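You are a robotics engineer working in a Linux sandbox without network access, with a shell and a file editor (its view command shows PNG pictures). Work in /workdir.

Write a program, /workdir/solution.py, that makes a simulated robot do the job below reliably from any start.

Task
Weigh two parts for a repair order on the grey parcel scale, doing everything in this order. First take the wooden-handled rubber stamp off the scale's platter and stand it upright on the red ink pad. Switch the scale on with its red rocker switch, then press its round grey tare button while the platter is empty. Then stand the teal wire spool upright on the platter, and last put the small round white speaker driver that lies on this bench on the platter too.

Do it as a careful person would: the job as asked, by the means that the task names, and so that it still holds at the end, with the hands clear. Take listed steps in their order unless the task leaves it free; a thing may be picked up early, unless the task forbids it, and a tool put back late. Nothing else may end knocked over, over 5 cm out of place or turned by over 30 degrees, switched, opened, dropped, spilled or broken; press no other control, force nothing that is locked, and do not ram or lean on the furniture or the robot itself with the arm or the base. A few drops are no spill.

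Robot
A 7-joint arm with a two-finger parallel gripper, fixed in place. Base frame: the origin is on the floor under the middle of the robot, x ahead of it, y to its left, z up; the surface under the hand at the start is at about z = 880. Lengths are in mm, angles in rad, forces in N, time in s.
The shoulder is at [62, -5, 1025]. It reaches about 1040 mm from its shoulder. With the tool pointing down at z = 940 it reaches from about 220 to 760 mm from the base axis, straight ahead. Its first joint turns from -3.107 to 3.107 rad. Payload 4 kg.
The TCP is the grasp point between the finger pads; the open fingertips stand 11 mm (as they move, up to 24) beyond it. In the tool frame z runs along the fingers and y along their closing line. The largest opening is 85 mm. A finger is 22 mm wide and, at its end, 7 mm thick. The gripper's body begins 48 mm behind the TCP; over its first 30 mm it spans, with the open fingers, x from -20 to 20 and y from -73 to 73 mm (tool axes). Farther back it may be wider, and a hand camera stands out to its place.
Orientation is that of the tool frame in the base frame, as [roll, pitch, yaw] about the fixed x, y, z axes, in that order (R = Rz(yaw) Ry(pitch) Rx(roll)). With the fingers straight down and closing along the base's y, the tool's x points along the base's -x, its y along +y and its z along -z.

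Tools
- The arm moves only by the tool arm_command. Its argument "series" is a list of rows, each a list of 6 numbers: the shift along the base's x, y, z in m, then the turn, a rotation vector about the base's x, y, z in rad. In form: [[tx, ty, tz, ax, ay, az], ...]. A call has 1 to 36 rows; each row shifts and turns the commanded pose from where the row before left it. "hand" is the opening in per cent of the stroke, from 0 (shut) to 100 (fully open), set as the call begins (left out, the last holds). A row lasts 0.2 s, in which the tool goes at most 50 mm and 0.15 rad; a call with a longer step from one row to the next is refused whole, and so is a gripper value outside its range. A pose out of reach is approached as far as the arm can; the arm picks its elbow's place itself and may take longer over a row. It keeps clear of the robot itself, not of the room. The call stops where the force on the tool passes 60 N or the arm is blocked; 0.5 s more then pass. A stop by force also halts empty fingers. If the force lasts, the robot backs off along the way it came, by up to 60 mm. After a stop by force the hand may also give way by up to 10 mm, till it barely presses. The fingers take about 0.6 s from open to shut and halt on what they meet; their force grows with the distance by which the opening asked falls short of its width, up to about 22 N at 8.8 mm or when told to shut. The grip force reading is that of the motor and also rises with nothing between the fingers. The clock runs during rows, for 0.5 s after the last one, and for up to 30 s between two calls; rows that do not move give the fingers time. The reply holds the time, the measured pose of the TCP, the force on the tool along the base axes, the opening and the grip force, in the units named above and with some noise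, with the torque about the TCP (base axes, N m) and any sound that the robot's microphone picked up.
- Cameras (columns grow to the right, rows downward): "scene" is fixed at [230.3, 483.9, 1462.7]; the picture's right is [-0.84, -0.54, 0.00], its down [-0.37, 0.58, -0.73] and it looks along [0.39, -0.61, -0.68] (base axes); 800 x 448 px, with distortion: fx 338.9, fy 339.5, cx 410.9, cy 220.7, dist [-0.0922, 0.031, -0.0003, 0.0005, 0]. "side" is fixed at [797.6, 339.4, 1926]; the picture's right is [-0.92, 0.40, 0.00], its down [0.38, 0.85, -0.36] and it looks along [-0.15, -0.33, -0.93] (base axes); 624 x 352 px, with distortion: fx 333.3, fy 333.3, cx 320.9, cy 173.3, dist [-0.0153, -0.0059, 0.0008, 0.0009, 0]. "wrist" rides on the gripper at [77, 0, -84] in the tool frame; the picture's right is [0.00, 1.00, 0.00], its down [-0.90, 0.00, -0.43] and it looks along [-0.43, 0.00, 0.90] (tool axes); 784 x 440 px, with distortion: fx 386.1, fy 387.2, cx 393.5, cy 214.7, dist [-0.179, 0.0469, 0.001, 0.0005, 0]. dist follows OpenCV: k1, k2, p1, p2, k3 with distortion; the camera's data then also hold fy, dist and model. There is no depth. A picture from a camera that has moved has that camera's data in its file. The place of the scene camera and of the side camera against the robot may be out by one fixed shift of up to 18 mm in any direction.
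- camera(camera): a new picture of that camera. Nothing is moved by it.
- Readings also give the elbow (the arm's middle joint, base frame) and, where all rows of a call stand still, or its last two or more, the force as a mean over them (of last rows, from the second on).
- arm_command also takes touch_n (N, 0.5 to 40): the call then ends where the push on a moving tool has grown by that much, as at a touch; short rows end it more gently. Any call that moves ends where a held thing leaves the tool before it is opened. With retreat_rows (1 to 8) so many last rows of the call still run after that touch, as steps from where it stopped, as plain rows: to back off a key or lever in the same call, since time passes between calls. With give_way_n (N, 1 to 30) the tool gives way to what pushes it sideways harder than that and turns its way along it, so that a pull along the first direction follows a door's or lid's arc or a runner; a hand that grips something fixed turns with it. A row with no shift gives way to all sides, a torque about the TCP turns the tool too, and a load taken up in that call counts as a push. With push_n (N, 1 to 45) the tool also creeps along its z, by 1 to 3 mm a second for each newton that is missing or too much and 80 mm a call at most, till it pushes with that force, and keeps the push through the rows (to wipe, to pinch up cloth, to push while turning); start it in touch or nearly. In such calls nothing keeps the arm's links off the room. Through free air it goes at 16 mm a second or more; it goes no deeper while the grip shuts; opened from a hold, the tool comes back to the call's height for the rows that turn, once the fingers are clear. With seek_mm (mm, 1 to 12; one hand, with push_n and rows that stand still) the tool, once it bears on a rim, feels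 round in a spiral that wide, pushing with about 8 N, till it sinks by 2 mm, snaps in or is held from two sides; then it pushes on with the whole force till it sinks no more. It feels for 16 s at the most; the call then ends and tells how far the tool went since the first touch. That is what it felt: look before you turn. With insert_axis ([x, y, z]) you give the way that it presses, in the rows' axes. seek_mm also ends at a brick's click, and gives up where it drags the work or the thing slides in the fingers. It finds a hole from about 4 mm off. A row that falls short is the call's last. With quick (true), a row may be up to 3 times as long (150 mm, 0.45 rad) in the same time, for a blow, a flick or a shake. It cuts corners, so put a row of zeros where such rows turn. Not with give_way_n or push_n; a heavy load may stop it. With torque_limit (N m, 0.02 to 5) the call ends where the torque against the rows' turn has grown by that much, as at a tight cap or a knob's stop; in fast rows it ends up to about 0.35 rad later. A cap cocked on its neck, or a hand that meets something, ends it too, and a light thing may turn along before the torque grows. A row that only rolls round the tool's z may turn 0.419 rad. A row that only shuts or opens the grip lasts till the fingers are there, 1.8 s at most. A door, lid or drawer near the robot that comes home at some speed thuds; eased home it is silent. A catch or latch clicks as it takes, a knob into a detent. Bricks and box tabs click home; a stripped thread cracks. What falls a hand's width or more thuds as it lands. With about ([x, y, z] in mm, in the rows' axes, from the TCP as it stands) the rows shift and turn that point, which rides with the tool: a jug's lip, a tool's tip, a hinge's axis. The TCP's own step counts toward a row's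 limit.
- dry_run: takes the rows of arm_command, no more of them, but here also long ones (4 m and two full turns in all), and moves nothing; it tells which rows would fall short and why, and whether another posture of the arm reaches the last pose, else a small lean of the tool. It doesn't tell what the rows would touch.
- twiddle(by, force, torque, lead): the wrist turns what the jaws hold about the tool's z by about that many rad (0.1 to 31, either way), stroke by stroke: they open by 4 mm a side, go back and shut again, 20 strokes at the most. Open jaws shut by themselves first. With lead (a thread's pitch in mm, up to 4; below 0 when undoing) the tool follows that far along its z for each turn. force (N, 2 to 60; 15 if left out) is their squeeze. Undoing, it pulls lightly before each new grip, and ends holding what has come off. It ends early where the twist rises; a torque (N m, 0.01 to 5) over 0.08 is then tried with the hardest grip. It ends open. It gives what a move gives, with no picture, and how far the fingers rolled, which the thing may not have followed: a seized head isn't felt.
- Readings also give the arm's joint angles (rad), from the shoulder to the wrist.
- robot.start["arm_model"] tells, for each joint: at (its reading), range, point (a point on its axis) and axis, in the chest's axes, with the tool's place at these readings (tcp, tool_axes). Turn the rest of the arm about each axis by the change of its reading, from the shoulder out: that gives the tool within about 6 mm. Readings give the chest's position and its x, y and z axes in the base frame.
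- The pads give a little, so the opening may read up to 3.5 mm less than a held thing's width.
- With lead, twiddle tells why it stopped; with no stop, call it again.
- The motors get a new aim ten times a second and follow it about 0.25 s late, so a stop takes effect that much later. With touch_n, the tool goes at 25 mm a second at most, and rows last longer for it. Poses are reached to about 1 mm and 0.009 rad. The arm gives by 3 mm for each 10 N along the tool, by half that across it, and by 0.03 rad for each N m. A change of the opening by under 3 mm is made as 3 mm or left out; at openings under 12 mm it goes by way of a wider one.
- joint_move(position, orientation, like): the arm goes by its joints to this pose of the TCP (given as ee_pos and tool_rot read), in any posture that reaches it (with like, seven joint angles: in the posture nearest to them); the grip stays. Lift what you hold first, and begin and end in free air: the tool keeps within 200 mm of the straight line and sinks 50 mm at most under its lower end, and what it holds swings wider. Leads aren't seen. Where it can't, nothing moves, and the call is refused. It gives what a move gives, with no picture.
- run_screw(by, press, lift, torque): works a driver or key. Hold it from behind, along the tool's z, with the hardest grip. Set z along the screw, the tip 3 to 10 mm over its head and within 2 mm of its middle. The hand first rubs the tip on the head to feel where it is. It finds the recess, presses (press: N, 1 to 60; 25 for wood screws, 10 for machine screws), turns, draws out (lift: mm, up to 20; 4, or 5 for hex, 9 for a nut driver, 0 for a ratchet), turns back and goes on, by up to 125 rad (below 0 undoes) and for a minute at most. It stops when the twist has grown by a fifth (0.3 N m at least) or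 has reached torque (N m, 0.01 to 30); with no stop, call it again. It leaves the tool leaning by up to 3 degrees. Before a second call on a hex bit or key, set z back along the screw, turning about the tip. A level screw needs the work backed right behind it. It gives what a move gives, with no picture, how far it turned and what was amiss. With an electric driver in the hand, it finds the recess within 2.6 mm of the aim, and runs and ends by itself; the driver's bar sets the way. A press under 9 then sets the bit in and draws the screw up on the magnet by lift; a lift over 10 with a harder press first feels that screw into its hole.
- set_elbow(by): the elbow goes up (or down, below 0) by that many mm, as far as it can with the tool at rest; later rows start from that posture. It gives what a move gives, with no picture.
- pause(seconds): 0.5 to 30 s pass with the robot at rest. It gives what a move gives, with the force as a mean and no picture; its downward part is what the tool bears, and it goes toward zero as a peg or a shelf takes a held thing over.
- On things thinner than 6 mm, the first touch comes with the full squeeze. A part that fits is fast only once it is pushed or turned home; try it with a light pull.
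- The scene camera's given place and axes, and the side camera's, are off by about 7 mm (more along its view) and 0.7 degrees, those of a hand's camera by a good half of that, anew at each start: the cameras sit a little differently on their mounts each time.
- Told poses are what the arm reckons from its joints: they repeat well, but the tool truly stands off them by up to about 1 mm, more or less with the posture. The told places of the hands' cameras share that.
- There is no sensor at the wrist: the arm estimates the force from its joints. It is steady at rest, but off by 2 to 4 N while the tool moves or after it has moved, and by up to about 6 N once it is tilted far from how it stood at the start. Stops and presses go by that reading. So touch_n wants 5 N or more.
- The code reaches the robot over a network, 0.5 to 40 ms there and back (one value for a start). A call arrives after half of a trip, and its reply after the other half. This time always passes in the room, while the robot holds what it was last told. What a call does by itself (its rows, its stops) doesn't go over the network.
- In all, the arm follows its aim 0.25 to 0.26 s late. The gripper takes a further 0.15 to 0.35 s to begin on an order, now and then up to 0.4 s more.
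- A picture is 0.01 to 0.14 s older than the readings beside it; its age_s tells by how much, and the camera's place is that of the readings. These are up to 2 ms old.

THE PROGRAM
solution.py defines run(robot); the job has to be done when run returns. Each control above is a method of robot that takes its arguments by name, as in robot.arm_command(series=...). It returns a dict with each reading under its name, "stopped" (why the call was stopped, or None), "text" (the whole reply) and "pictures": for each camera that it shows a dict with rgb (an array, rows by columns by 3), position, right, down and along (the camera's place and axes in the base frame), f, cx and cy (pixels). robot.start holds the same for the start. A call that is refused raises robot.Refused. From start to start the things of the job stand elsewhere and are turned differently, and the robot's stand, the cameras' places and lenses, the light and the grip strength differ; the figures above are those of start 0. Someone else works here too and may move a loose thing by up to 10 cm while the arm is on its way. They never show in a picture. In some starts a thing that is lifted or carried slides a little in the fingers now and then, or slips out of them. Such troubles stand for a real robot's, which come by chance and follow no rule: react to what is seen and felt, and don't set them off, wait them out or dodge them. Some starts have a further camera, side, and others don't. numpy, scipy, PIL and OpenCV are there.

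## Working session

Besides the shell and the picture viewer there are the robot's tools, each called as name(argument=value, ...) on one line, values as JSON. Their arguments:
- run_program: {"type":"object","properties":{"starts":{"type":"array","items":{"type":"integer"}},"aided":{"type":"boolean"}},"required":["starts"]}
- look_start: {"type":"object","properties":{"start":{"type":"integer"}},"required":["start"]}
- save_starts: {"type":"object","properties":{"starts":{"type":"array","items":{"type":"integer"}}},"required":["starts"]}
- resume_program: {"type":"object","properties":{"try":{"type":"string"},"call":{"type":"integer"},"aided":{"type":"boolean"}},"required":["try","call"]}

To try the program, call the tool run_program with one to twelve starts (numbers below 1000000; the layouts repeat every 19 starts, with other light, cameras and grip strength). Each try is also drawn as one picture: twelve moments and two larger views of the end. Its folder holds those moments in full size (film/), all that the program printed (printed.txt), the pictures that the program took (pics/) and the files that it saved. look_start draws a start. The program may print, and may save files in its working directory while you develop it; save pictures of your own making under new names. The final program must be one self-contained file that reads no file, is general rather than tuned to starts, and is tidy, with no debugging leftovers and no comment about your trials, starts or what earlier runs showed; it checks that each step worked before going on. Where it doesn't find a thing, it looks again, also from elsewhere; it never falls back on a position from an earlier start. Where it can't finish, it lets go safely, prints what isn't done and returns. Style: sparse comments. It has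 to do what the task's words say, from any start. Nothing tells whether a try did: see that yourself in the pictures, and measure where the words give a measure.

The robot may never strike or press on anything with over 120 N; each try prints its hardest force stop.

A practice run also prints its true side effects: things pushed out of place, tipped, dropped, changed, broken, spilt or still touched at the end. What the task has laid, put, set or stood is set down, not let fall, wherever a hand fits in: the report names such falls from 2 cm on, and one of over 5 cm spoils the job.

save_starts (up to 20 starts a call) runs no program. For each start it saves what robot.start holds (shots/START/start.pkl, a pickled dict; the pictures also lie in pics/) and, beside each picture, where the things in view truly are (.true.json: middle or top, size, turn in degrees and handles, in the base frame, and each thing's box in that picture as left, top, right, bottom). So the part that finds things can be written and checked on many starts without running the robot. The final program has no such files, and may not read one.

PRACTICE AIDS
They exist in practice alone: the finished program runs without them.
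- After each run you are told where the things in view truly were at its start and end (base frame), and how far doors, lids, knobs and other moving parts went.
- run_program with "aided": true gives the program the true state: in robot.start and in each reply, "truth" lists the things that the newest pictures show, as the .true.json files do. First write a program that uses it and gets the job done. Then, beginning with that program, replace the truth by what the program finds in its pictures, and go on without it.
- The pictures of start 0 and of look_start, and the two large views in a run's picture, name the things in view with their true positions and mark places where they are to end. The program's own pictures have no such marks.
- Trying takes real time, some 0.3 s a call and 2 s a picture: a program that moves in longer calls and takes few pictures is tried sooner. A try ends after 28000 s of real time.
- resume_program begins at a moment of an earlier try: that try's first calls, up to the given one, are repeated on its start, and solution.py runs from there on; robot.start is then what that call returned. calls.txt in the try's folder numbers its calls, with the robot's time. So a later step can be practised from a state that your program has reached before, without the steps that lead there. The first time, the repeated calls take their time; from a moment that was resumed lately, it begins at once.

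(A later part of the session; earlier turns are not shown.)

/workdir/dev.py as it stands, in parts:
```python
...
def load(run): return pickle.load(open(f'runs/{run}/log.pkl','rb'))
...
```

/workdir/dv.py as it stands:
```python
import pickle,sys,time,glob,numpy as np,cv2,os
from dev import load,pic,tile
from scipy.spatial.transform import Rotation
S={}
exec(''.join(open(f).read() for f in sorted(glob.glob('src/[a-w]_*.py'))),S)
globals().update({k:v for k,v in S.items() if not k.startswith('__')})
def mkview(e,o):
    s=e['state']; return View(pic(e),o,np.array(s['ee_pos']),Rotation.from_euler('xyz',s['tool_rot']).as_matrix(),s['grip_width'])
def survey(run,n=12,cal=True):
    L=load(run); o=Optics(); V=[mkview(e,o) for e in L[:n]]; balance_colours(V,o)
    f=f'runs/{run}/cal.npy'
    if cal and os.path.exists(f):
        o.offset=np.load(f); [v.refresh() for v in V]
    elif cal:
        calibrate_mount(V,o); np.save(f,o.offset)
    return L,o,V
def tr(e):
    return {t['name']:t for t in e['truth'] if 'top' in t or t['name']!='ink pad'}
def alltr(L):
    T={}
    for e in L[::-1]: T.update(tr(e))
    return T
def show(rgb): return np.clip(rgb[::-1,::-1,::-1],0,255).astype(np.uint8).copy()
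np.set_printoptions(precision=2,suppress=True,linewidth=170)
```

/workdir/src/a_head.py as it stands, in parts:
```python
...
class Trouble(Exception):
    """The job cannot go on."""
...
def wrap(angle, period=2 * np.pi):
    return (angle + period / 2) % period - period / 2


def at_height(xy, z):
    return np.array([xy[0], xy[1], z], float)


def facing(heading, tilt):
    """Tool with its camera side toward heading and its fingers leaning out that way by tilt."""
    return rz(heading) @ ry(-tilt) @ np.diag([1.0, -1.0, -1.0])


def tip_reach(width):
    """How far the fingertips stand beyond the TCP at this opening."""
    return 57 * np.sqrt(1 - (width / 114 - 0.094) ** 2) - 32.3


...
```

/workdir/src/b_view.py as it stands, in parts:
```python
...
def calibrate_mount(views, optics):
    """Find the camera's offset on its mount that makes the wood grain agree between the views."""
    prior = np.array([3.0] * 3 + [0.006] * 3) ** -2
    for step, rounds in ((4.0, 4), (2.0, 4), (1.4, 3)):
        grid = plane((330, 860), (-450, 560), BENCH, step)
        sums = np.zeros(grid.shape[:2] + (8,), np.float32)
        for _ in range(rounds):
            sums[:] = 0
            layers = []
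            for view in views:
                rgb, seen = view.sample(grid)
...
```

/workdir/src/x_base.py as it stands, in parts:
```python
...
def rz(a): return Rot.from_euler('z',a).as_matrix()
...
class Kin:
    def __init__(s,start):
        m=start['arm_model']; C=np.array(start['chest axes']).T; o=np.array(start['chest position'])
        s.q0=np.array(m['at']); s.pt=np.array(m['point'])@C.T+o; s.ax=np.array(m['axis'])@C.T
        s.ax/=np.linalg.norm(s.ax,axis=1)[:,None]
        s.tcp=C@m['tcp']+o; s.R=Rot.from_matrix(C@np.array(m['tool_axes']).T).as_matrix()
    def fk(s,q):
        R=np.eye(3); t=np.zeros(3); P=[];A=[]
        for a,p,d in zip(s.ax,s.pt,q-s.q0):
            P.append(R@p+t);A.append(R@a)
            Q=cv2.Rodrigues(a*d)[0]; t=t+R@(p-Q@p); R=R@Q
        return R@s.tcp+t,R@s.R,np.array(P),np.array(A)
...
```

```bash
cd /workdir; sed -i 's/prior = np.array(\[3.0\] \* 3 + \[0.006\] \* 3) \*\* -2/prior = np.array([3.0, 3.0, 8.0, 0.006, 0.006, 0.006]) ** -2/' src/b_view.py
cat > src/e_arm.py <<'E'
# ---------------------------------------------------------------- the arm
# A pose is [x, y, z, heading, tilt]; see facing().

def tool_axes(poses):
    heading, tilt = poses[..., 3], poses[..., 4]
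    ch, sh, ct, st = np.cos(heading), np.sin(heading), np.cos(tilt), np.sin(tilt)
    rows = [[ct * ch, sh, st * ch], [ct * sh, -ch, st * sh], [st, 0 * st, -ct]]
    return np.stack([np.stack(row, -1) for row in rows], -2)


def backed(poses, distance, rise=0.0):
    """The poses drawn back along the fingers and raised."""
    poses = np.array(poses, float)
    poses[..., :3] += rise * UP - distance * tool_axes(poses)[..., 2]
    return poses


def hand_spheres(width):
    """Rows of x, y, z, radius, least clearance and easy clearance, in the tool frame."""
    half, tip = width / 2, tip_reach(width)
    side = [(8, half + 3.5, tip - 3, 4.5, 1, 10), (-8, half + 3.5, tip - 3, 4.5, 1, 10),
            (0, half + 6, tip - 18, 12, 1, 12), (0, half + 9, tip - 36, 16, 2, 16),
            (0, half + 8, tip - 56, 22, 4, 25), (0, 42 + width / 9, -63, 22, 4, 30),
            (0, 20, -75, 28, 5, 35), (62, 25, -160, 27, 8, 45)]
    middle = [(0, 0, z, 46, 8, 45) for z in (-110, -145, -180, -215, -250, -280)]
    middle += [(0, 0, -310, 54, 10, 50), (-48, 0, -103, 22, 5, 35), (-48, 0, -125, 22, 5, 35),
               (80, 0, -90, 27, 6, 40), (55, 0, -120, 18, 6, 40)]
    return np.vstack([side, np.array(side) * [1, -1, 1, 1, 1, 1], middle])


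def solid(origin, yaw, x_span, y_span, z_span, rounding=0.0):
    """An upright box given in a frame at origin, as centre, half sizes, yaw and corner radius."""
    spans = np.array([x_span, y_span, z_span], float)
    return np.r_[origin + rz(yaw) @ spans.mean(1), np.ptp(spans, axis=1) / 2, yaw, rounding]


def distance_to(points, solids):
    nearest = points[..., 2] - BENCH
    for *centre, hx, hy, hz, yaw, rounding in solids:
        gap = abs((points - centre) @ rz(yaw)) - [hx - rounding, hy - rounding, hz]
        level = np.hypot(np.maximum(gap[..., 0], 0), np.maximum(gap[..., 1], 0)) - rounding
        level += np.minimum(np.maximum(gap[..., 0], gap[..., 1]), 0)
        outside = np.hypot(np.maximum(level, 0), np.maximum(gap[..., 2], 0))
        nearest = np.minimum(nearest, outside + np.minimum(np.maximum(level, gap[..., 2]), 0))
    return nearest


class Arm:
    """Kinematics, clearances and moves, with the elbow kept upright."""

    BARRED = 1000.0

    def __init__(self, robot):
        self.robot, self.state = robot, robot.start
        model = robot.start["arm_model"]
        joints = np.array(model["point"])
        self.shoulder = np.array(robot.start["chest position"]) + at_height(joints[0], joints[1][2])
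        chain = np.array([at_height(joints[0], joints[1][2]), joints[3], joints[5], model["tcp"]])
        self.upper, self.fore, self.hand = np.linalg.norm(np.diff(chain, axis=0), axis=1)

    @property
    def position(self):
        return np.array(self.state["ee_pos"])

    @property
    def axes(self):
        return Rotation.from_euler("xyz", self.state["tool_rot"]).as_matrix()

    @property
    def width(self):
        return self.state["grip_width"]

    @property
    def pose(self):
        axes = self.axes
        return np.r_[self.position, np.arctan2(axes[0, 1], -axes[1, 1]), np.arctan2(axes[2, 0], -axes[2, 2])]

    def bearing(self, points):
        return np.arctan2(points[..., 1] - self.shoulder[1], points[..., 0] - self.shoulder[0])

    def to_polar(self, pose):
        bearing = self.bearing(pose)
        return np.array([bearing, np.hypot(*(pose[:2] - self.shoulder[:2])), pose[2], wrap(pose[3] - bearing), pose[4]])

    def from_polar(self, polar):
        bearing, radius, z, swing, tilt = np.moveaxis(np.asarray(polar, float), -1, 0)
        return np.stack([self.shoulder[0] + radius * np.cos(bearing), self.shoulder[1] + radius * np.sin(bearing),
                         z, bearing + swing, tilt], -1)

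    def solve(self, poses):
        """Joint angles, wrist and elbow places, and the stretch from shoulder to wrist."""
        axes = tool_axes(poses)
        wrist = poses[..., :3] - self.hand * axes[..., 2]
        span = wrist - self.shoulder
        stretch = np.linalg.norm(span, axis=-1)
        a, b = self.upper, self.fore
        q1 = self.bearing(wrist)
        q4 = np.arccos(np.clip((stretch ** 2 - a * a - b * b) / (2 * a * b), -1, 1))
        q2 = np.arccos(span[..., 2] / stretch) - np.arctan2(b * np.sin(q4), a + b * np.cos(q4))
        along = np.stack([np.sin(q2 + q4) * np.cos(q1), np.sin(q2 + q4) * np.sin(q1), np.cos(q2 + q4)], -1)
        across = np.stack([-np.sin(q1), np.cos(q1), 0 * q1], -1)
        m = np.stack([np.cross(across, along), across, along], -2) @ (axes * [-1, -1, 1])
        angles = np.stack([q1, q2, 0 * q1, q4, -np.arctan2(m[..., 1, 2], m[..., 0, 2]),
                           np.arccos(np.clip(m[..., 2, 2], -1, 1)), -np.arctan2(m[..., 2, 1], -m[..., 2, 0])], -1)
        return angles, wrist, wrist - b * along, stretch

    def strain(self, poses, width, solids, load=()):
        """0 for easy poses, growing near limits and obstacles, and over BARRED past them."""
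        poses = np.asarray(poses, float)
        q, wrist, elbow, stretch = self.solve(poses)
        spheres = np.vstack([hand_spheres(width), *load])
        points = poses[..., None, :3] + spheres[:, :3] @ np.swapaxes(tool_axes(poses), -1, -2)
        room = (distance_to(points, solids) - spheres[:, 3] - spheres[:, 4]) / (spheres[:, 5] - spheres[:, 4])
        forearm = wrist[..., None, :] + np.linspace(0.15, 1, 6)[:, None] * (elbow - wrist)[..., None, :]
        ease = np.stack([room.min(-1), (distance_to(forearm, solids).min(-1) - 70) / 50,
                         (self.upper + self.fore - 6 - stretch) / 35, (stretch - 290) / 60,
                         (np.hypot(*np.moveaxis(wrist - self.shoulder, -1, 0)[:2]) - 130) / 90,
                         (1.98 - q[..., 5]) / 0.2, (q[..., 5] - 0.2) / 0.3,
                         (2.0 - abs(q[..., 4])) / 0.7, (2.6 - abs(q[..., 6])) / 0.6], -1)
        return (np.maximum(1 - ease, 0) ** 2).sum(-1) + self.BARRED * (ease.min(-1) < 0)

    def curve(self, keys, step):
        """Poses along lines between polar key poses, step mm apart at most."""
        points = []
        for a, b in itertools.pairwise(np.array(keys)):
            change = b - a
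            length = np.linalg.norm([change[0] * max(a[1], b[1]), change[1], change[2]])
            turn = np.hypot(change[0] + change[3], change[4])
            count = int(np.ceil(max(length, 330 * turn, 0.1) / step))
            points.extend(a + change * k / count for k in range(1, count + 1))
        return self.from_polar(points)

    def route(self, goal, solids, load=()):
        """The easiest way to goal: straight, or over a higher or nearer arc."""
        start, end = self.to_polar(self.pose), self.to_polar(goal)
        options = [[start, end]]
        low, high = sorted((start[2], end[2]))
        for z, radius in itertools.product((low, high, high + 30, high + 70, high + 140), (900, 620, 560, 500, 440, 380)):
            a, b = start.copy(), end.copy()
            for key in (a, b):
                key[1:3] = min(key[1], radius), max(key[2], z)
            options += [[start, a, b, end], [start, a, np.r_[b[:3], a[3:]], b, end], [start, a, np.r_[a[:3], b[3:]], b, end]]
        floor = self.strain([self.pose, goal], self.width, solids, load)
        best = None
        for keys in options:
            poses = self.curve(keys, 15.0)
            strain = self.strain(poses, self.width, solids, load)
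            cost = max(strain.max(), floor.max()) + 0.03 * strain.sum() + 0.004 * len(poses)
            if best is None or cost < best[0]:
                best = cost, strain.max(), keys
        if best[1] > max(self.BARRED, floor[0] + 1):
            raise Trouble("no clear way for the arm")
        return best[2]

    def command(self, rows, **options):
        self.state = self.robot.arm_command(series=np.asarray(rows, float).tolist(), **options)
        return not self.state["stopped"]

    def follow(self, poses, **options):
        """Pass through the poses; False if the arm was stopped or fell short."""
        for first in range(0, len(poses), 36):
            part = np.asarray(poses[first:first + 36])
            places = np.vstack([self.position, part[:, :3]])
            turns = Rotation.from_matrix(np.concatenate([self.axes[None], tool_axes(part)]))
            rows = np.hstack([np.diff(places, axis=0) / 1000, (turns[1:] * turns[:-1].inv()).as_rotvec()])
            if not self.command(rows, **options) or np.linalg.norm(self.position - part[-1, :3]) > 8:
                return False
        return True

    def line(self, goal, step=20.0, **options):
        start = self.pose
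        change = goal - start
        change[3] = wrap(change[3])
        count = int(np.ceil(max(np.linalg.norm(change[:3]), 330 * np.hypot(*change[3:]), 0.1) / step))
        return self.follow(start + np.linspace(0, 1, count + 1)[1:, None] * change, **options)

    def reposture(self, pose):
        orientation = Rotation.from_matrix(facing(*pose[3:])).as_euler("xyz")
        self.state = self.robot.joint_move(position=pose[:3].tolist(), orientation=orientation.tolist(),
                                           like=self.solve(pose)[0].tolist())

    def travel(self, goal, solids, load=()):
        step = 24.0 if load else 38.0
        return self.follow(self.curve(self.route(goal, solids, load), step))

    def grip(self, width):
        self.command(np.zeros((3, 6)), hand=float(np.clip(width / 0.85, 0, 100)))


E
cat > src/x_aided.py <<'E'
import pickle
SURVEY=[(b,540,1310,0,0.95) for b in (0.8,0.55,0.3,0.05,-0.2,-0.45)]+[(b,480,1220,s,0.5) for b,s in zip((-0.45,-0.2,0.05,0.3,0.55,0.8),(0.7,-0.6,0.7,-0.7,0.6,-0.7))]
def run(robot):
    arm=Arm(robot); log=[]; T={}; out=open('out.txt','w')
    def P(*a): print(*a,file=out,flush=True)
    def upd(r):
        for t in r.get('truth',[]):
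            if 'top' in t or t['name']!='ink pad': T[t['name']]=t
    cmd=arm.command
    def command(rows,**o):
        r=cmd(rows,**o); s=arm.state
        extra={k:s[k] for k in s if k not in('truth','text','pictures','ee_pos','stopped','joint angles','force','grip_width','grip_force','time_s','tool_rot','torque','elbow','chest position','chest axes',"joints allow a turn about the tool's z of",'mean force') and not k.startswith('stopped')}
        P('  ',s['time_s'],len(rows),o,arm.pose.round(2).tolist(),'q3 %.2f'%s['joint angles'][2],'F',s['force'],'w',s['grip_width'],s['grip_force'],(s['stopped'] or '')[:70],extra); return r
    arm.command=command
    def shot(tag):
        r=robot.camera(camera='wrist'); upd(r); log.append(dict(r,tag=tag,state={k:v for k,v in arm.state.items() if k not in('truth','pictures')}))
    upd(robot.start)
    try:
        arm.reposture(arm.from_polar((0.3,440,1260,0,0.7)))
        for k in SURVEY:
            arm.follow(arm.curve([arm.to_polar(arm.pose),k],38)); shot('survey')
        def C(n): return np.array(T[n].get('centre',T[n].get('top')),float)
        def solids(skip=()):
            o=at_height(C('blister sealer lever')[:2]+[-21,141],0)
            S=[solid(o,0,(-40,220),(-200,30),(880,930)),solid(o,0,(-5,210),(-120,-50),(930,1175)),solid(o,0,(-15,75),(-140,-30),(930,1005)),solid(o,0,(-30,80),(-160,-122),(1070,1295)),
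               solid(o,0,(10,270),(185,365),(880,1035)),solid(o,0,(-55,20),(215,345),(880,920))]
            p=C('parcel scale platter'); S.append(solid(at_height(p,0),0,(-205,135),(-140,140),(880,930)))
            f=at_height(C('open gift carton left flap'),0); S.append(solid(f,0,(-78,78),(-170,-18),(880,1000))); S.append(solid(f,0,(-78,78),(-170,25),(1000,1056)))
            S.append(solid(at_height(C('ink pad'),0),np.radians(T['ink pad']['yaw']),(-55,55),(-36,108),(880,896)))
            for n,r in(('rubber stamp',33),('teal wire spool',30),('small 4 ohm driver',36)):
                if n not in skip: S.append(solid(at_height(C(n),0),0,(-r,r),(-r,r),T[n]['foot_top_z'],r))
            return S
        def grid(p,tilts): 
            return np.array([[*p,arm.bearing(p)+s,t] for s in np.arange(-2,2.01,0.125) for t in tilts])
        def pref(g): return 0.05*wrap(g[:,3]-arm.bearing(g))**2+0.6*(g[:,4]-0.25)**2
        def transfer(n,h,sink,w,wopen,goal,gyaw,rad):
            for attempt in range(4):
                t=T[n]; p=at_height(C(n),t['foot_top_z'][0]+h); S=solids([n])
                if t['tilt']>10: P('LYING',t); return False
                g=backed(grid(p,np.arange(0,0.8,0.05)),-sink)
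                cost=pref(g)+np.max([arm.strain(backed(g,d,r),wopen,S) for d,r in((0,0),(55,0),(110,0),(0,20),(50,20))],0)
                best=None
                for turn in ([None] if gyaw is None else [gyaw()-np.radians(t['yaw'])+k*np.pi for k in range(-3,4)]):
                    for sw in (np.arange(-1.5,1.6,0.25) if turn is None else [0]):
                        q=g.copy(); q[:,:3]=goal()+[0,0,h]; q[:,3]=arm.bearing(goal())+sw if turn is None else g[:,3]+turn; q=backed(q,-sink)
                        c=cost+pref(q)+np.max([arm.strain(backed(q,d,r),wopen,S) for d,r in((0,0),(55,0),(110,0),(0,30),(40,30))],0)
                        i=c.argmin()
                        if best is None or c[i]<best[0]: best=c[i],g[i],q[i]
                c,g,q=best; P(n,'plan',round(c,2),g.round(2),q.round(2)); g0=goal()
                if c>1000: raise Trouble('plan')
                if abs(arm.width-wopen)>4: arm.grip(wopen)
                arm.travel(backed(g,110),solids()); shot(n+' hover')
                if np.linalg.norm(C(n)[:2]-p[:2])>3: P('MOVED',n,p,C(n)); continue
                arm.line(backed(g,55)); shot(n+' near')
                if np.linalg.norm(C(n)[:2]-p[:2])>3: P('MOVED late',n,p,C(n)); arm.line(backed(g,110)); continue
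                arm.line(g,5,touch_n=8); shot(n+' at'); arm.grip(0)
                ok=arm.follow([backed(g,0,7),backed(g,0,20),backed(g,17,20),backed(g,34,20),backed(g,50,20)]); shot(n+' lifted'); P('held',T[n])
                low=facing(*g[3:]).T@(at_height(p,t['foot_top_z'][0]+rad*0.6)-g[:3])
                if ok and arm.width>w-8: ok=arm.travel(backed(q,40,30),S,[np.r_[low,rad,5,25]]); shot(n+' carried'); P('held',T[n])
                if not ok or arm.width<w-8:
                    P('LOST',arm.state['text']); arm.grip(wopen); shot(n+' lost'); P(T[n]); arm.line(backed(arm.pose,60)); shot(n+' lost'); P(T[n]); continue
                if np.linalg.norm(goal()-g0)>3: P('GOAL MOVED',g0,goal()); q[:3]+=goal()-g0; arm.line(backed(q,40,30))
                arm.line(backed(q,0,30)); shot(n+' over'); arm.line(backed(q,0,-8),3,touch_n=6); P('touch dz',(arm.position-q[:3]).round(1))
                arm.grip(wopen); arm.line(backed(arm.pose,110)); shot(n+' placed'); P(T[n]); return True
        def press(n):
            p=np.array(T[n]['handles'][0],float); S=solids(); g=backed(grid(p,np.arange(0,0.31,0.1)),24.5)
            c=0.3*wrap(g[:,3])**2+2*g[:,4]**2+np.max([arm.strain(backed(g,d),0,S) for d in (15,60,110)],0); g=g[c.argmin()]; P(n,c.min(),g.round(2))
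            if arm.width>3: arm.grip(0)
            arm.travel(backed(g,90),S); shot(n+' hover'); arm.line(backed(g,12)); arm.line(backed(g,-10),2,touch_n=8); arm.line(backed(g,90)); shot(n+' after')
        if not transfer('rubber stamp',62,0,31,62,lambda:C('ink pad'),lambda:np.radians(T['ink pad']['yaw']),33): return
        press('parcel scale power switch'); press('parcel scale tare button')
        if not transfer('teal wire spool',54,8,58,85,lambda:C('parcel scale platter')+[-50,-55,0],None,34): return
        transfer('small 4 ohm driver',33,2,71,85,lambda:C('parcel scale platter')+[-55,60,0],None,36)
        arm.travel(arm.from_polar((arm.bearing(C('parcel scale platter'))+0.15,480,1200,0,0.6)),solids()); shot('final')
    except Exception as e:
        import traceback; P(traceback.format_exc()); print('EXC',e)
    finally:
        pickle.dump(log,open('log.pkl','wb'))
E
cat src/[a-w]_*.py src/x_aided.py > solution.py; python3 - <<'E'
from dv import *
import types
s=pickle.load(open('shots/0/start.pkl','rb')); a=Arm(types.SimpleNamespace(start=s)); print(a.shoulder,a.upper,a.fore,a.hand)
exec(open('src/x_base.py').read(),G:={}); k=G['Kin'](s)
for p in ([600,200,950,0.9,0.4],[400,-100,1000,-1.5,0.2],[791,467,913,0.56,0.65]):
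    p=np.array(p,float); q=a.solve(p)[0]; t,R,_,_=k.fk(q); print(q,t-p[:3],abs(R-facing(*p[3:])).max(),a.strain(p,85,[]))
E
```

```text
[  60.1   -0.1 1025.1] 420.8580758403004 314.41669802985973 309.50016155084637
[ 0.22  0.51  0.    1.59 -0.36  0.76  0.9 ] [-0.32  1.44  0.04] 0.00024386155948841193 0.0
[-0.11  0.13 -0.    1.9   0.22  1.09 -1.49] [ 0.03  1.45 -0.13] 0.00033355447905202007 0.0
[ 0.57  1.08  0.    0.69  0.01  0.72 -0.02] [-0.92  1.33 -0.02] 0.0003165142540608734 0.0
```

run_program(starts=[2,10,13,17], aided=true)

```text
start 2: the program ran to its end; ended at 141 s after 94 calls; force stops 0; side effects: none; picture: runs/005_start2/film.png
truly, at the start (base frame, mm): rubber stamp middle [858.0, -36.0, 969.0], turned -132.0 degrees; ink pad top [447.0, 148.0, 894.0], turned -100.0 degrees; parcel scale power switch middle [602.0, -220.0, 926.0], turned to -7.0 degrees (shut -7.0, open 7.0); parcel scale tare button middle [609.0, -150.0, 928.0], slid to -0.0 (shut 0.0, open 4.0); teal wire spool middle [640.0, 289.0, 907.0], turned 115.0 degrees; parcel scale platter top [774.0, -120.0, 930.0], turned -90.0 degrees; small 4 ohm driver middle [791.0, 467.0, 897.0], turned 109.0 degrees; ink pad middle [483.0, 142.0, 888.0], turned -100.0 degrees; parcel scale middle [739.0, -120.0, 905.0], turned -90.0 degrees; open gift carton left flap middle [620.0, -404.0, 1022.0], turned to 125.0 degrees (shut 0.0, open 150.0)
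truly, at the end (base frame, mm): rubber stamp middle [449.0, 147.0, 933.0], turned -101.0 degrees; ink pad top [447.0, 148.0, 894.0], turned -100.0 degrees; parcel scale power switch middle [602.0, -220.0, 926.0], turned to 7.0 degrees (shut -7.0, open 7.0); parcel scale tare button middle [609.0, -150.0, 928.0], slid to -0.0 (shut 0.0, open 4.0); teal wire spool middle [725.0, -175.0, 957.0], turned 69.0 degrees; parcel scale platter top [774.0, -120.0, 930.0], turned -90.0 degrees; small 4 ohm driver middle [719.0, -59.0, 947.0], turned 14.0 degrees; ink pad middle [483.0, 142.0, 888.0], turned -100.0 degrees; blister sealer lever middle [821.0, 224.0, 1196.0], turned to -0.0 degrees (shut 0.0, open 75.0); parcel scale middle [739.0, -120.0, 905.0], turned -90.0 degrees; open gift carton left flap middle [620.0, -404.0, 1022.0], turned to 125.0 degrees (shut 0.0, open 150.0); blister sealer ram middle [830.0, 280.0, 1028.0], slid to -0.0 (shut 0.0, open 52.0)
truly, parts that move: parcel scale power switch turns from -7 (shut) to 7 (open) degrees: -7 at the start, -7 to 7 on the way, 7 at the end; parcel scale tare button slides from 0 (shut) to 4 (open) mm: -0 at the start, -0 to 3.3 on the way, -0 at the end; open gift carton left flap turns from 0 (shut) to 150 (open) degrees: 125 at the start, 125 to 125 on the way, 125 at the end; blister sealer lever turns from 0 (shut) to 75 (open) degrees: -0 at the start, -0 to -0 on the way, -0 at the end; blister sealer ram slides from 0 (shut) to 52 (open) mm: -0 at the start, -0 to -0 on the way, -0 at the end; blister sealer power switch turns from -7 (shut) to 7 (open) degrees: -7 at the start, -7 to -7 on the way, -7 at the end; open gift carton right flap turns from 0 (shut) to 150 (open) degrees: 125 at the start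, 125 to 125 on the way, 125 at the end; tag printer power switch turns from -7 (shut) to 7 (open) degrees: -7 at the start, -7 to -7 on the way, -7 at the end

start 10: the program ran to its end; ended at 128 s after 93 calls; force stops 0; side effects: none; picture: runs/005_start10/film.png
truly, at the start (base frame, mm): rubber stamp middle [658.0, -64.0, 969.0], turned -1.0 degrees; ink pad top [522.0, 326.0, 894.0], turned -170.0 degrees; parcel scale power switch middle [513.0, -84.0, 926.0], turned to -7.0 degrees (shut -7.0, open 7.0); parcel scale tare button middle [520.0, -14.0, 928.0], slid to -0.0 (shut 0.0, open 4.0); teal wire spool middle [405.0, 449.0, 907.0], turned 66.0 degrees; parcel scale platter top [685.0, 16.0, 930.0], turned -90.0 degrees; small 4 ohm driver middle [695.0, 261.0, 897.0], turned 74.0 degrees; ink pad middle [528.0, 290.0, 888.0], turned -170.0 degrees; spike blister pack middle [500.0, 570.0, 888.0], turned -96.0 degrees; blister sealer lever middle [821.0, 274.0, 1196.0], turned to -0.0 degrees (shut 0.0, open 75.0); parcel scale middle [650.0, 16.0, 905.0], turned -90.0 degrees
truly, at the end (base frame, mm): rubber stamp middle [521.0, 326.0, 933.0], turned 9.0 degrees; ink pad top [522.0, 326.0, 894.0], turned -170.0 degrees; parcel scale power switch middle [513.0, -84.0, 926.0], turned to 7.0 degrees (shut -7.0, open 7.0); parcel scale tare button middle [520.0, -14.0, 928.0], slid to -0.0 (shut 0.0, open 4.0); teal wire spool middle [635.0, -39.0, 957.0], turned 18.0 degrees; parcel scale platter top [685.0, 16.0, 930.0], turned -90.0 degrees; small 4 ohm driver middle [634.0, 75.0, 947.0], turned 16.0 degrees; parcel scale middle [650.0, 16.0, 905.0], turned -90.0 degrees; blister sealer lever middle [821.0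, 274.0, 1196.0], turned to -0.0 degrees (shut 0.0, open 75.0); ink pad middle [528.0, 290.0, 888.0], turned -170.0 degrees; blister sealer ram middle [830.0, 330.0, 1028.0], slid to -0.0 (shut 0.0, open 52.0)
truly, parts that move: parcel scale power switch turns from -7 (shut) to 7 (open) degrees: -7 at the start, -7 to 7 on the way, 7 at the end; parcel scale tare button slides from 0 (shut) to 4 (open) mm: -0 at the start, -0 to 3.2 on the way, -0 at the end; blister sealer lever turns from 0 (shut) to 75 (open) degrees: -0 at the start, -0 to -0 on the way, -0 at the end; blister sealer ram slides from 0 (shut) to 52 (open) mm: -0 at the start, -0 to -0 on the way, -0 at the end; open gift carton left flap turns from 0 (shut) to 150 (open) degrees: 125 at the start, 125 to 125 on the way, 125 at the end; open gift carton right flap turns from 0 (shut) to 150 (open) degrees: 125 at the start, 125 to 125 on the way, 125 at the end; blister sealer power switch turns from -7 (shut) to 7 (open) degrees: -7 at the start, -7 to -7 on the way, -7 at the end; cards drawer slides from 0 (shut) to 384 (open) mm: 0 at the start, 0 to 0 on the way, 0 at the end

start 13: the program ran to its end; ended at 134 s after 93 calls; force stops 0; side effects: none; picture: runs/005_start13/film.png
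truly, at the start (base frame, mm): rubber stamp middle [769.0, -184.0, 969.0], turned 34.0 degrees; ink pad top [779.0, 18.0, 894.0], turned 26.0 degrees; parcel scale power switch middle [563.0, -301.0, 926.0], turned to -7.0 degrees (shut -7.0, open 7.0); parcel scale tare button middle [570.0, -231.0, 928.0], slid to -0.0 (shut 0.0, open 4.0); teal wire spool middle [510.0, 245.0, 907.0], turned -155.0 degrees; parcel scale platter top [735.0, -201.0, 930.0], turned -90.0 degrees; small 4 ohm driver middle [700.0, 404.0, 897.0], turned 146.0 degrees; open gift carton left flap middle [670.0, -354.0, 1022.0], turned to 125.0 degrees (shut 0.0, open 150.0)
truly, at the end (base frame, mm): rubber stamp middle [779.0, 19.0, 933.0], turned 27.0 degrees; ink pad top [779.0, 18.0, 894.0], turned 26.0 degrees; parcel scale power switch middle [563.0, -301.0, 926.0], turned to 7.0 degrees (shut -7.0, open 7.0); parcel scale tare button middle [570.0, -231.0, 928.0], slid to -0.0 (shut 0.0, open 4.0); teal wire spool middle [686.0, -256.0, 957.0], turned 162.0 degrees; parcel scale platter top [735.0, -201.0, 930.0], turned -90.0 degrees; small 4 ohm driver middle [680.0, -141.0, 947.0], turned 100.0 degrees; open gift carton left flap middle [670.0, -354.0, 1022.0], turned to 125.0 degrees (shut 0.0, open 150.0); parcel scale middle [700.0, -201.0, 905.0], turned -90.0 degrees; ink pad middle [763.0, 50.0, 888.0], turned 26.0 degrees
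truly, parts that move: parcel scale power switch turns from -7 (shut) to 7 (open) degrees: -7 at the start, -7 to 7 on the way, 7 at the end; parcel scale tare button slides from 0 (shut) to 4 (open) mm: -0 at the start, -0 to 3.2 on the way, -0 at the end; open gift carton left flap turns from 0 (shut) to 150 (open) degrees: 125 at the start, 125 to 125 on the way, 125 at the end; blister sealer lever turns from 0 (shut) to 75 (open) degrees: -0 at the start, -0 to -0 on the way, -0 at the end; blister sealer ram slides from 0 (shut) to 52 (open) mm: -0 at the start, -0 to -0 on the way, -0 at the end; open gift carton right flap turns from 0 (shut) to 150 (open) degrees: 125 at the start, 125 to 125 on the way, 125 at the end; open shipping carton left flap turns from 0 (shut) to 150 (open) degrees: 125.1 at the start, 125.1 to 125.1 on the way, 125.1 at the end; second row first extras drawer slides from 0 (shut) to 120 (open) mm: 0 at the start, 0 to 0 on the way, 0 at the end

start 17: the program ran to its end; ended at 135 s after 93 calls; force stops 0; side effects: none; picture: runs/005_start17/film.png
truly, at the start (base frame, mm): rubber stamp middle [677.0, -262.0, 969.0], turned -78.0 degrees; ink pad top [660.0, 85.0, 894.0], turned 133.0 degrees; parcel scale power switch middle [563.0, -297.0, 926.0], turned to -7.0 degrees (shut -7.0, open 7.0); parcel scale tare button middle [570.0, -227.0, 928.0], slid to -0.0 (shut 0.0, open 4.0); teal wire spool middle [680.0, 348.0, 907.0], turned 104.0 degrees; parcel scale platter top [735.0, -197.0, 930.0], turned -90.0 degrees; small 4 ohm driver middle [515.0, 389.0, 897.0], turned -128.0 degrees; open gift carton left flap middle [670.0, -354.0, 1022.0], turned to 125.0 degrees (shut 0.0, open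 150.0); parcel scale middle [700.0, -197.0, 905.0], turned -90.0 degrees
truly, at the end (base frame, mm): rubber stamp middle [661.0, 86.0, 933.0], turned -46.0 degrees; ink pad top [660.0, 85.0, 894.0], turned 133.0 degrees; parcel scale power switch middle [563.0, -297.0, 926.0], turned to 7.0 degrees (shut -7.0, open 7.0); parcel scale tare button middle [570.0, -227.0, 928.0], slid to -0.0 (shut 0.0, open 4.0); teal wire spool middle [685.0, -251.0, 957.0], turned 39.0 degrees; parcel scale platter top [735.0, -197.0, 930.0], turned -90.0 degrees; small 4 ohm driver middle [680.0, -137.0, 947.0], turned 179.0 degrees; ink pad middle [633.0, 60.0, 888.0], turned 133.0 degrees; parcel scale middle [700.0, -197.0, 905.0], turned -90.0 degrees; open gift carton left flap middle [670.0, -354.0, 1022.0], turned to 125.0 degrees (shut 0.0, open 150.0)
truly, parts that move: parcel scale power switch turns from -7 (shut) to 7 (open) degrees: -7 at the start, -7 to 7 on the way, 7 at the end; parcel scale tare button slides from 0 (shut) to 4 (open) mm: -0 at the start, -0 to 3.4 on the way, -0 at the end; open gift carton left flap turns from 0 (shut) to 150 (open) degrees: 125 at the start, 125 to 125 on the way, 125 at the end; blister sealer lever turns from 0 (shut) to 75 (open) degrees: -0 at the start, -0 to -0 on the way, -0 at the end; blister sealer ram slides from 0 (shut) to 52 (open) mm: -0 at the start, -0 to -0 on the way, -0 at the end; open gift carton right flap turns from 0 (shut) to 150 (open) degrees: 125 at the start, 125 to 125 on the way, 125 at the end; open shipping carton left flap turns from 0 (shut) to 150 (open) degrees: 125.1 at the start, 125.1 to 125.1 on the way, 125.1 at the end; blister sealer power switch turns from -7 (shut) to 7 (open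) degrees: -7 at the start, -7 to -7 on the way, -7 at the end
```

```bash
cd /workdir; grep -h "plan\|MOVED\|LOST\|LYING\|touch dz\|parcel" runs/005_start*/out.txt | cut -c1-200; grep -h "^held" runs/005_start*/out.txt | sed 's/.size.*yaw/yaw/' | cut -c1-130; for f in runs/005_start*/out.txt; do grep -o "q3 [-0-9.]*" $f | sort -k2 -g | sed -n '1p;$p' | tr '\n' ' '; done
```

```text
rubber stamp plan 0.01 [ 6.58e+02 -6.40e+01  9.92e+02  1.40e-01  2.50e-01] [5.22e+02 3.26e+02 9.56e+02 3.40e-01 2.50e-01]
touch dz [-0.9  0.4  0.9]
parcel scale power switch 0.0011353374692431258 [ 5.010e+02 -8.400e+01  9.545e+02  6.000e-02  0.000e+00]
parcel scale tare button 0.00028181274103298545 [ 5.200e+02 -1.400e+01  9.555e+02 -3.000e-02  0.000e+00]
teal wire spool plan 0.0 [4.0621e+02 4.5057e+02 9.2625e+02 9.2000e-01 2.5000e-01] [ 6.3697e+02 -3.9130e+01  9.7625e+02 -7.0000e-02  2.5000e-01]
touch dz [ 0.3 -0.2  1.9]
small 4 ohm driver plan 0.12 [6.9560e+02 2.6175e+02 9.1124e+02 8.9000e-01 5.0000e-01] [ 6.3095e+02  7.5890e+01  9.6124e+02 -1.2000e-01  5.0000e-01]
touch dz [-0.2  0.7  5.7]
rubber stamp plan 0.02 [ 7.69e+02 -1.84e+02  9.92e+02 -1.30e-01  3.50e-01] [7.79e+02 1.80e+01 9.56e+02 6.01e+00 3.50e-01]
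touch dz [-0.2  0.3  0.5]
parcel scale power switch 0.39424448279481644 [ 5.4662e+02 -3.0312e+02  9.5401e+02  4.5000e-01  2.0000e-01]
parcel scale tare button 0.000758939992697087 [ 5.700e+02 -2.310e+02  9.555e+02 -5.000e-02  0.000e+00]
teal wire spool plan 0.12 [5.1345e+02 2.4543e+02 9.2680e+02 1.2000e-01 4.5000e-01] [ 6.8779e+02 -2.5807e+02  9.7680e+02 -6.4000e-01  4.5000e-01]
touch dz [ 0.6 -0.   0.8]
small 4 ohm driver plan 0.01 [7.0050e+02 4.0432e+02 9.1109e+02 5.6000e-01 3.0000e-01] [ 6.8058e+02 -1.4113e+02  9.6109e+02 -2.2000e-01  3.0000e-01]
touch dz [-0.4 -0.4  0.3]
rubber stamp plan 0.05 [ 6.77e+02 -2.62e+02  9.92e+02 -7.80e-01  4.00e-01] [ 6.60e+02  8.50e+01  9.56e+02 -6.52e+00  4.00e-01]
touch dz [0.6 0.3 0.9]
parcel scale power switch 0.30991433652468076 [ 5.4640e+02 -2.9858e+02  9.5401e+02  3.3000e-01  2.0000e-01]
parcel scale tare button 0.0005809716954523987 [ 5.700e+02 -2.270e+02  9.555e+02 -4.000e-02  0.000e+00]
teal wire spool plan 0.05 [6.8272e+02 3.4952e+02 9.2663e+02 5.1000e-01 4.0000e-01] [ 6.8751e+02 -2.5384e+02  9.7663e+02 -6.3000e-01  4.0000e-01]
touch dz [-0.1  0.3  1.2]
small 4 ohm driver plan 0.0 [5.1538e+02 3.8932e+02 9.1106e+02 7.1000e-01 2.5000e-01] [ 6.8048e+02 -1.3711e+02  9.6106e+02 -2.2000e-01  2.5000e-01]
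touch dz [ 0.1  0.2 -0.9]
rubber stamp plan 0.14 [ 8.58e+02 -3.60e+01  9.92e+02  3.30e-01  5.50e-01] [4.47e+02 1.48e+02 9.56e+02 8.90e-01 5.50e-01]
touch dz [0.3 0.  0.2]
parcel scale power switch 0.0001028688648420338 [ 5.900e+02 -2.200e+02  9.545e+02 -2.000e-02  0.000e+00]
parcel scale tare button 8.427620134612854e-05 [ 6.090e+02 -1.500e+02  9.555e+02 -2.000e-02  0.000e+00]
teal wire spool plan 0.0 [6.4177e+02 2.8988e+02 9.2625e+02 4.6000e-01 2.5000e-01] [ 7.2591e+02 -1.7550e+02  9.7625e+02 -2.6000e-01  2.5000e-01]
touch dz [ 0.2 -0.4  1.3]
small 4 ohm driver plan 1.28 [7.9162e+02 4.6813e+02 9.1147e+02 1.0700e+00 7.0000e-01] [ 7.2007e+02 -6.0720e+01  9.6147e+02 -5.9000e-01  7.0000e-01]
touch dz [-0.6  1.1 -0.2]
held {'name': 'rubber stamp', 'centre': [645.0, -66.0, 1037.0], yaw': -2.0, 'tilt': 1, 'foot_top_z': [998.0, 1076.0], 'handles': [
held {'name': 'rubber stamp', 'centre': [513.0, 323.0, 1000.0], yaw': 9.0, 'tilt': 1, 'foot_top_z': [961.0, 1040.0], 'handles': [[
held {'name': 'teal wire spool', 'centre': [397.0, 439.0, 976.0], yaw': 66.0, 'tilt': 0, 'foot_top_z': [948.0, 1003.0]}
held {'name': 'teal wire spool', 'centre': [625.0, -38.0, 1025.0], yaw': 18.0, 'tilt': 0, 'foot_top_z': [997.0, 1052.0]}
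held {'name': 'small 4 ohm driver', 'centre': [683.0, 245.0, 956.0], yaw': 74.0, 'tilt': 0, 'foot_top_z': [938.0, 973.0]}
held {'name': 'small 4 ohm driver', 'centre': [615.0, 78.0, 1007.0], yaw': 16.0, 'tilt': 0, 'foot_top_z': [989.0, 1025.0]}
held {'name': 'rubber stamp', 'centre': [753.0, -181.0, 1035.0], yaw': 35.0, 'tilt': 1, 'foot_top_z': [995.0, 1074.0], 'handles': 
held {'name': 'rubber stamp', 'centre': [766.0, 23.0, 1001.0], yaw': 27.0, 'tilt': 1, 'foot_top_z': [962.0, 1040.0], 'handles': [[
held {'name': 'teal wire spool', 'centre': [488.0, 242.0, 971.0], yaw': -155.0, 'tilt': 0, 'foot_top_z': [943.0, 999.0]}
held {'name': 'teal wire spool', 'centre': [671.0, -245.0, 1023.0], yaw': 162.0, 'tilt': 0, 'foot_top_z': [995.0, 1050.0]}
held {'name': 'small 4 ohm driver', 'centre': [687.0, 398.0, 964.0], yaw': 145.0, 'tilt': 0, 'foot_top_z': [947.0, 982.0]}
held {'name': 'small 4 ohm driver', 'centre': [670.0, -137.0, 1015.0], yaw': 100.0, 'tilt': 0, 'foot_top_z': [998.0, 1033.0]}
held {'name': 'rubber stamp', 'centre': [663.0, -248.0, 1033.0], yaw': -77.0, 'tilt': 0, 'foot_top_z': [994.0, 1072.0], 'handles':
held {'name': 'rubber stamp', 'centre': [645.0, 88.0, 999.0], yaw': -46.0, 'tilt': 0, 'foot_top_z': [960.0, 1038.0], 'handles': [[
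held {'name': 'teal wire spool', 'centre': [663.0, 339.0, 972.0], yaw': 104.0, 'tilt': 0, 'foot_top_z': [944.0, 1000.0]}
held {'name': 'teal wire spool', 'centre': [673.0, -243.0, 1024.0], yaw': 39.0, 'tilt': 1, 'foot_top_z': [996.0, 1052.0]}
held {'name': 'small 4 ohm driver', 'centre': [505.0, 381.0, 967.0], yaw': -129.0, 'tilt': 1, 'foot_top_z': [949.0, 985.0]}
held {'name': 'small 4 ohm driver', 'centre': [671.0, -135.0, 1016.0], yaw': 179.0, 'tilt': 0, 'foot_top_z': [998.0, 1034.0]}
held {'name': 'rubber stamp', 'centre': [833.0, -45.0, 1031.0], yaw': -132.0, 'tilt': 0, 'foot_top_z': [992.0, 1070.0], 'handles':
held {'name': 'rubber stamp', 'centre': [435.0, 130.0, 998.0], yaw': -101.0, 'tilt': 4, 'foot_top_z': [958.0, 1039.0], 'handles': 
held {'name': 'teal wire spool', 'centre': [630.0, 284.0, 975.0], yaw': 114.0, 'tilt': 0, 'foot_top_z': [947.0, 1003.0]}
held {'name': 'teal wire spool', 'centre': [715.0, -172.0, 1026.0], yaw': 69.0, 'tilt': 0, 'foot_top_z': [998.0, 1053.0]}
held {'name': 'small 4 ohm driver', 'centre': [775.0, 440.0, 955.0], yaw': 109.0, 'tilt': 1, 'foot_top_z': [937.0, 973.0]}
held {'name': 'small 4 ohm driver', 'centre': [698.0, -45.0, 1009.0], yaw': 14.0, 'tilt': 0, 'foot_top_z': [991.0, 1026.0]}
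q3 -0.30 q3 0.64 q3 -0.27 q3 0.64 q3 -0.28 q3 0.64 q3 -0.38 q3 0.58 
```

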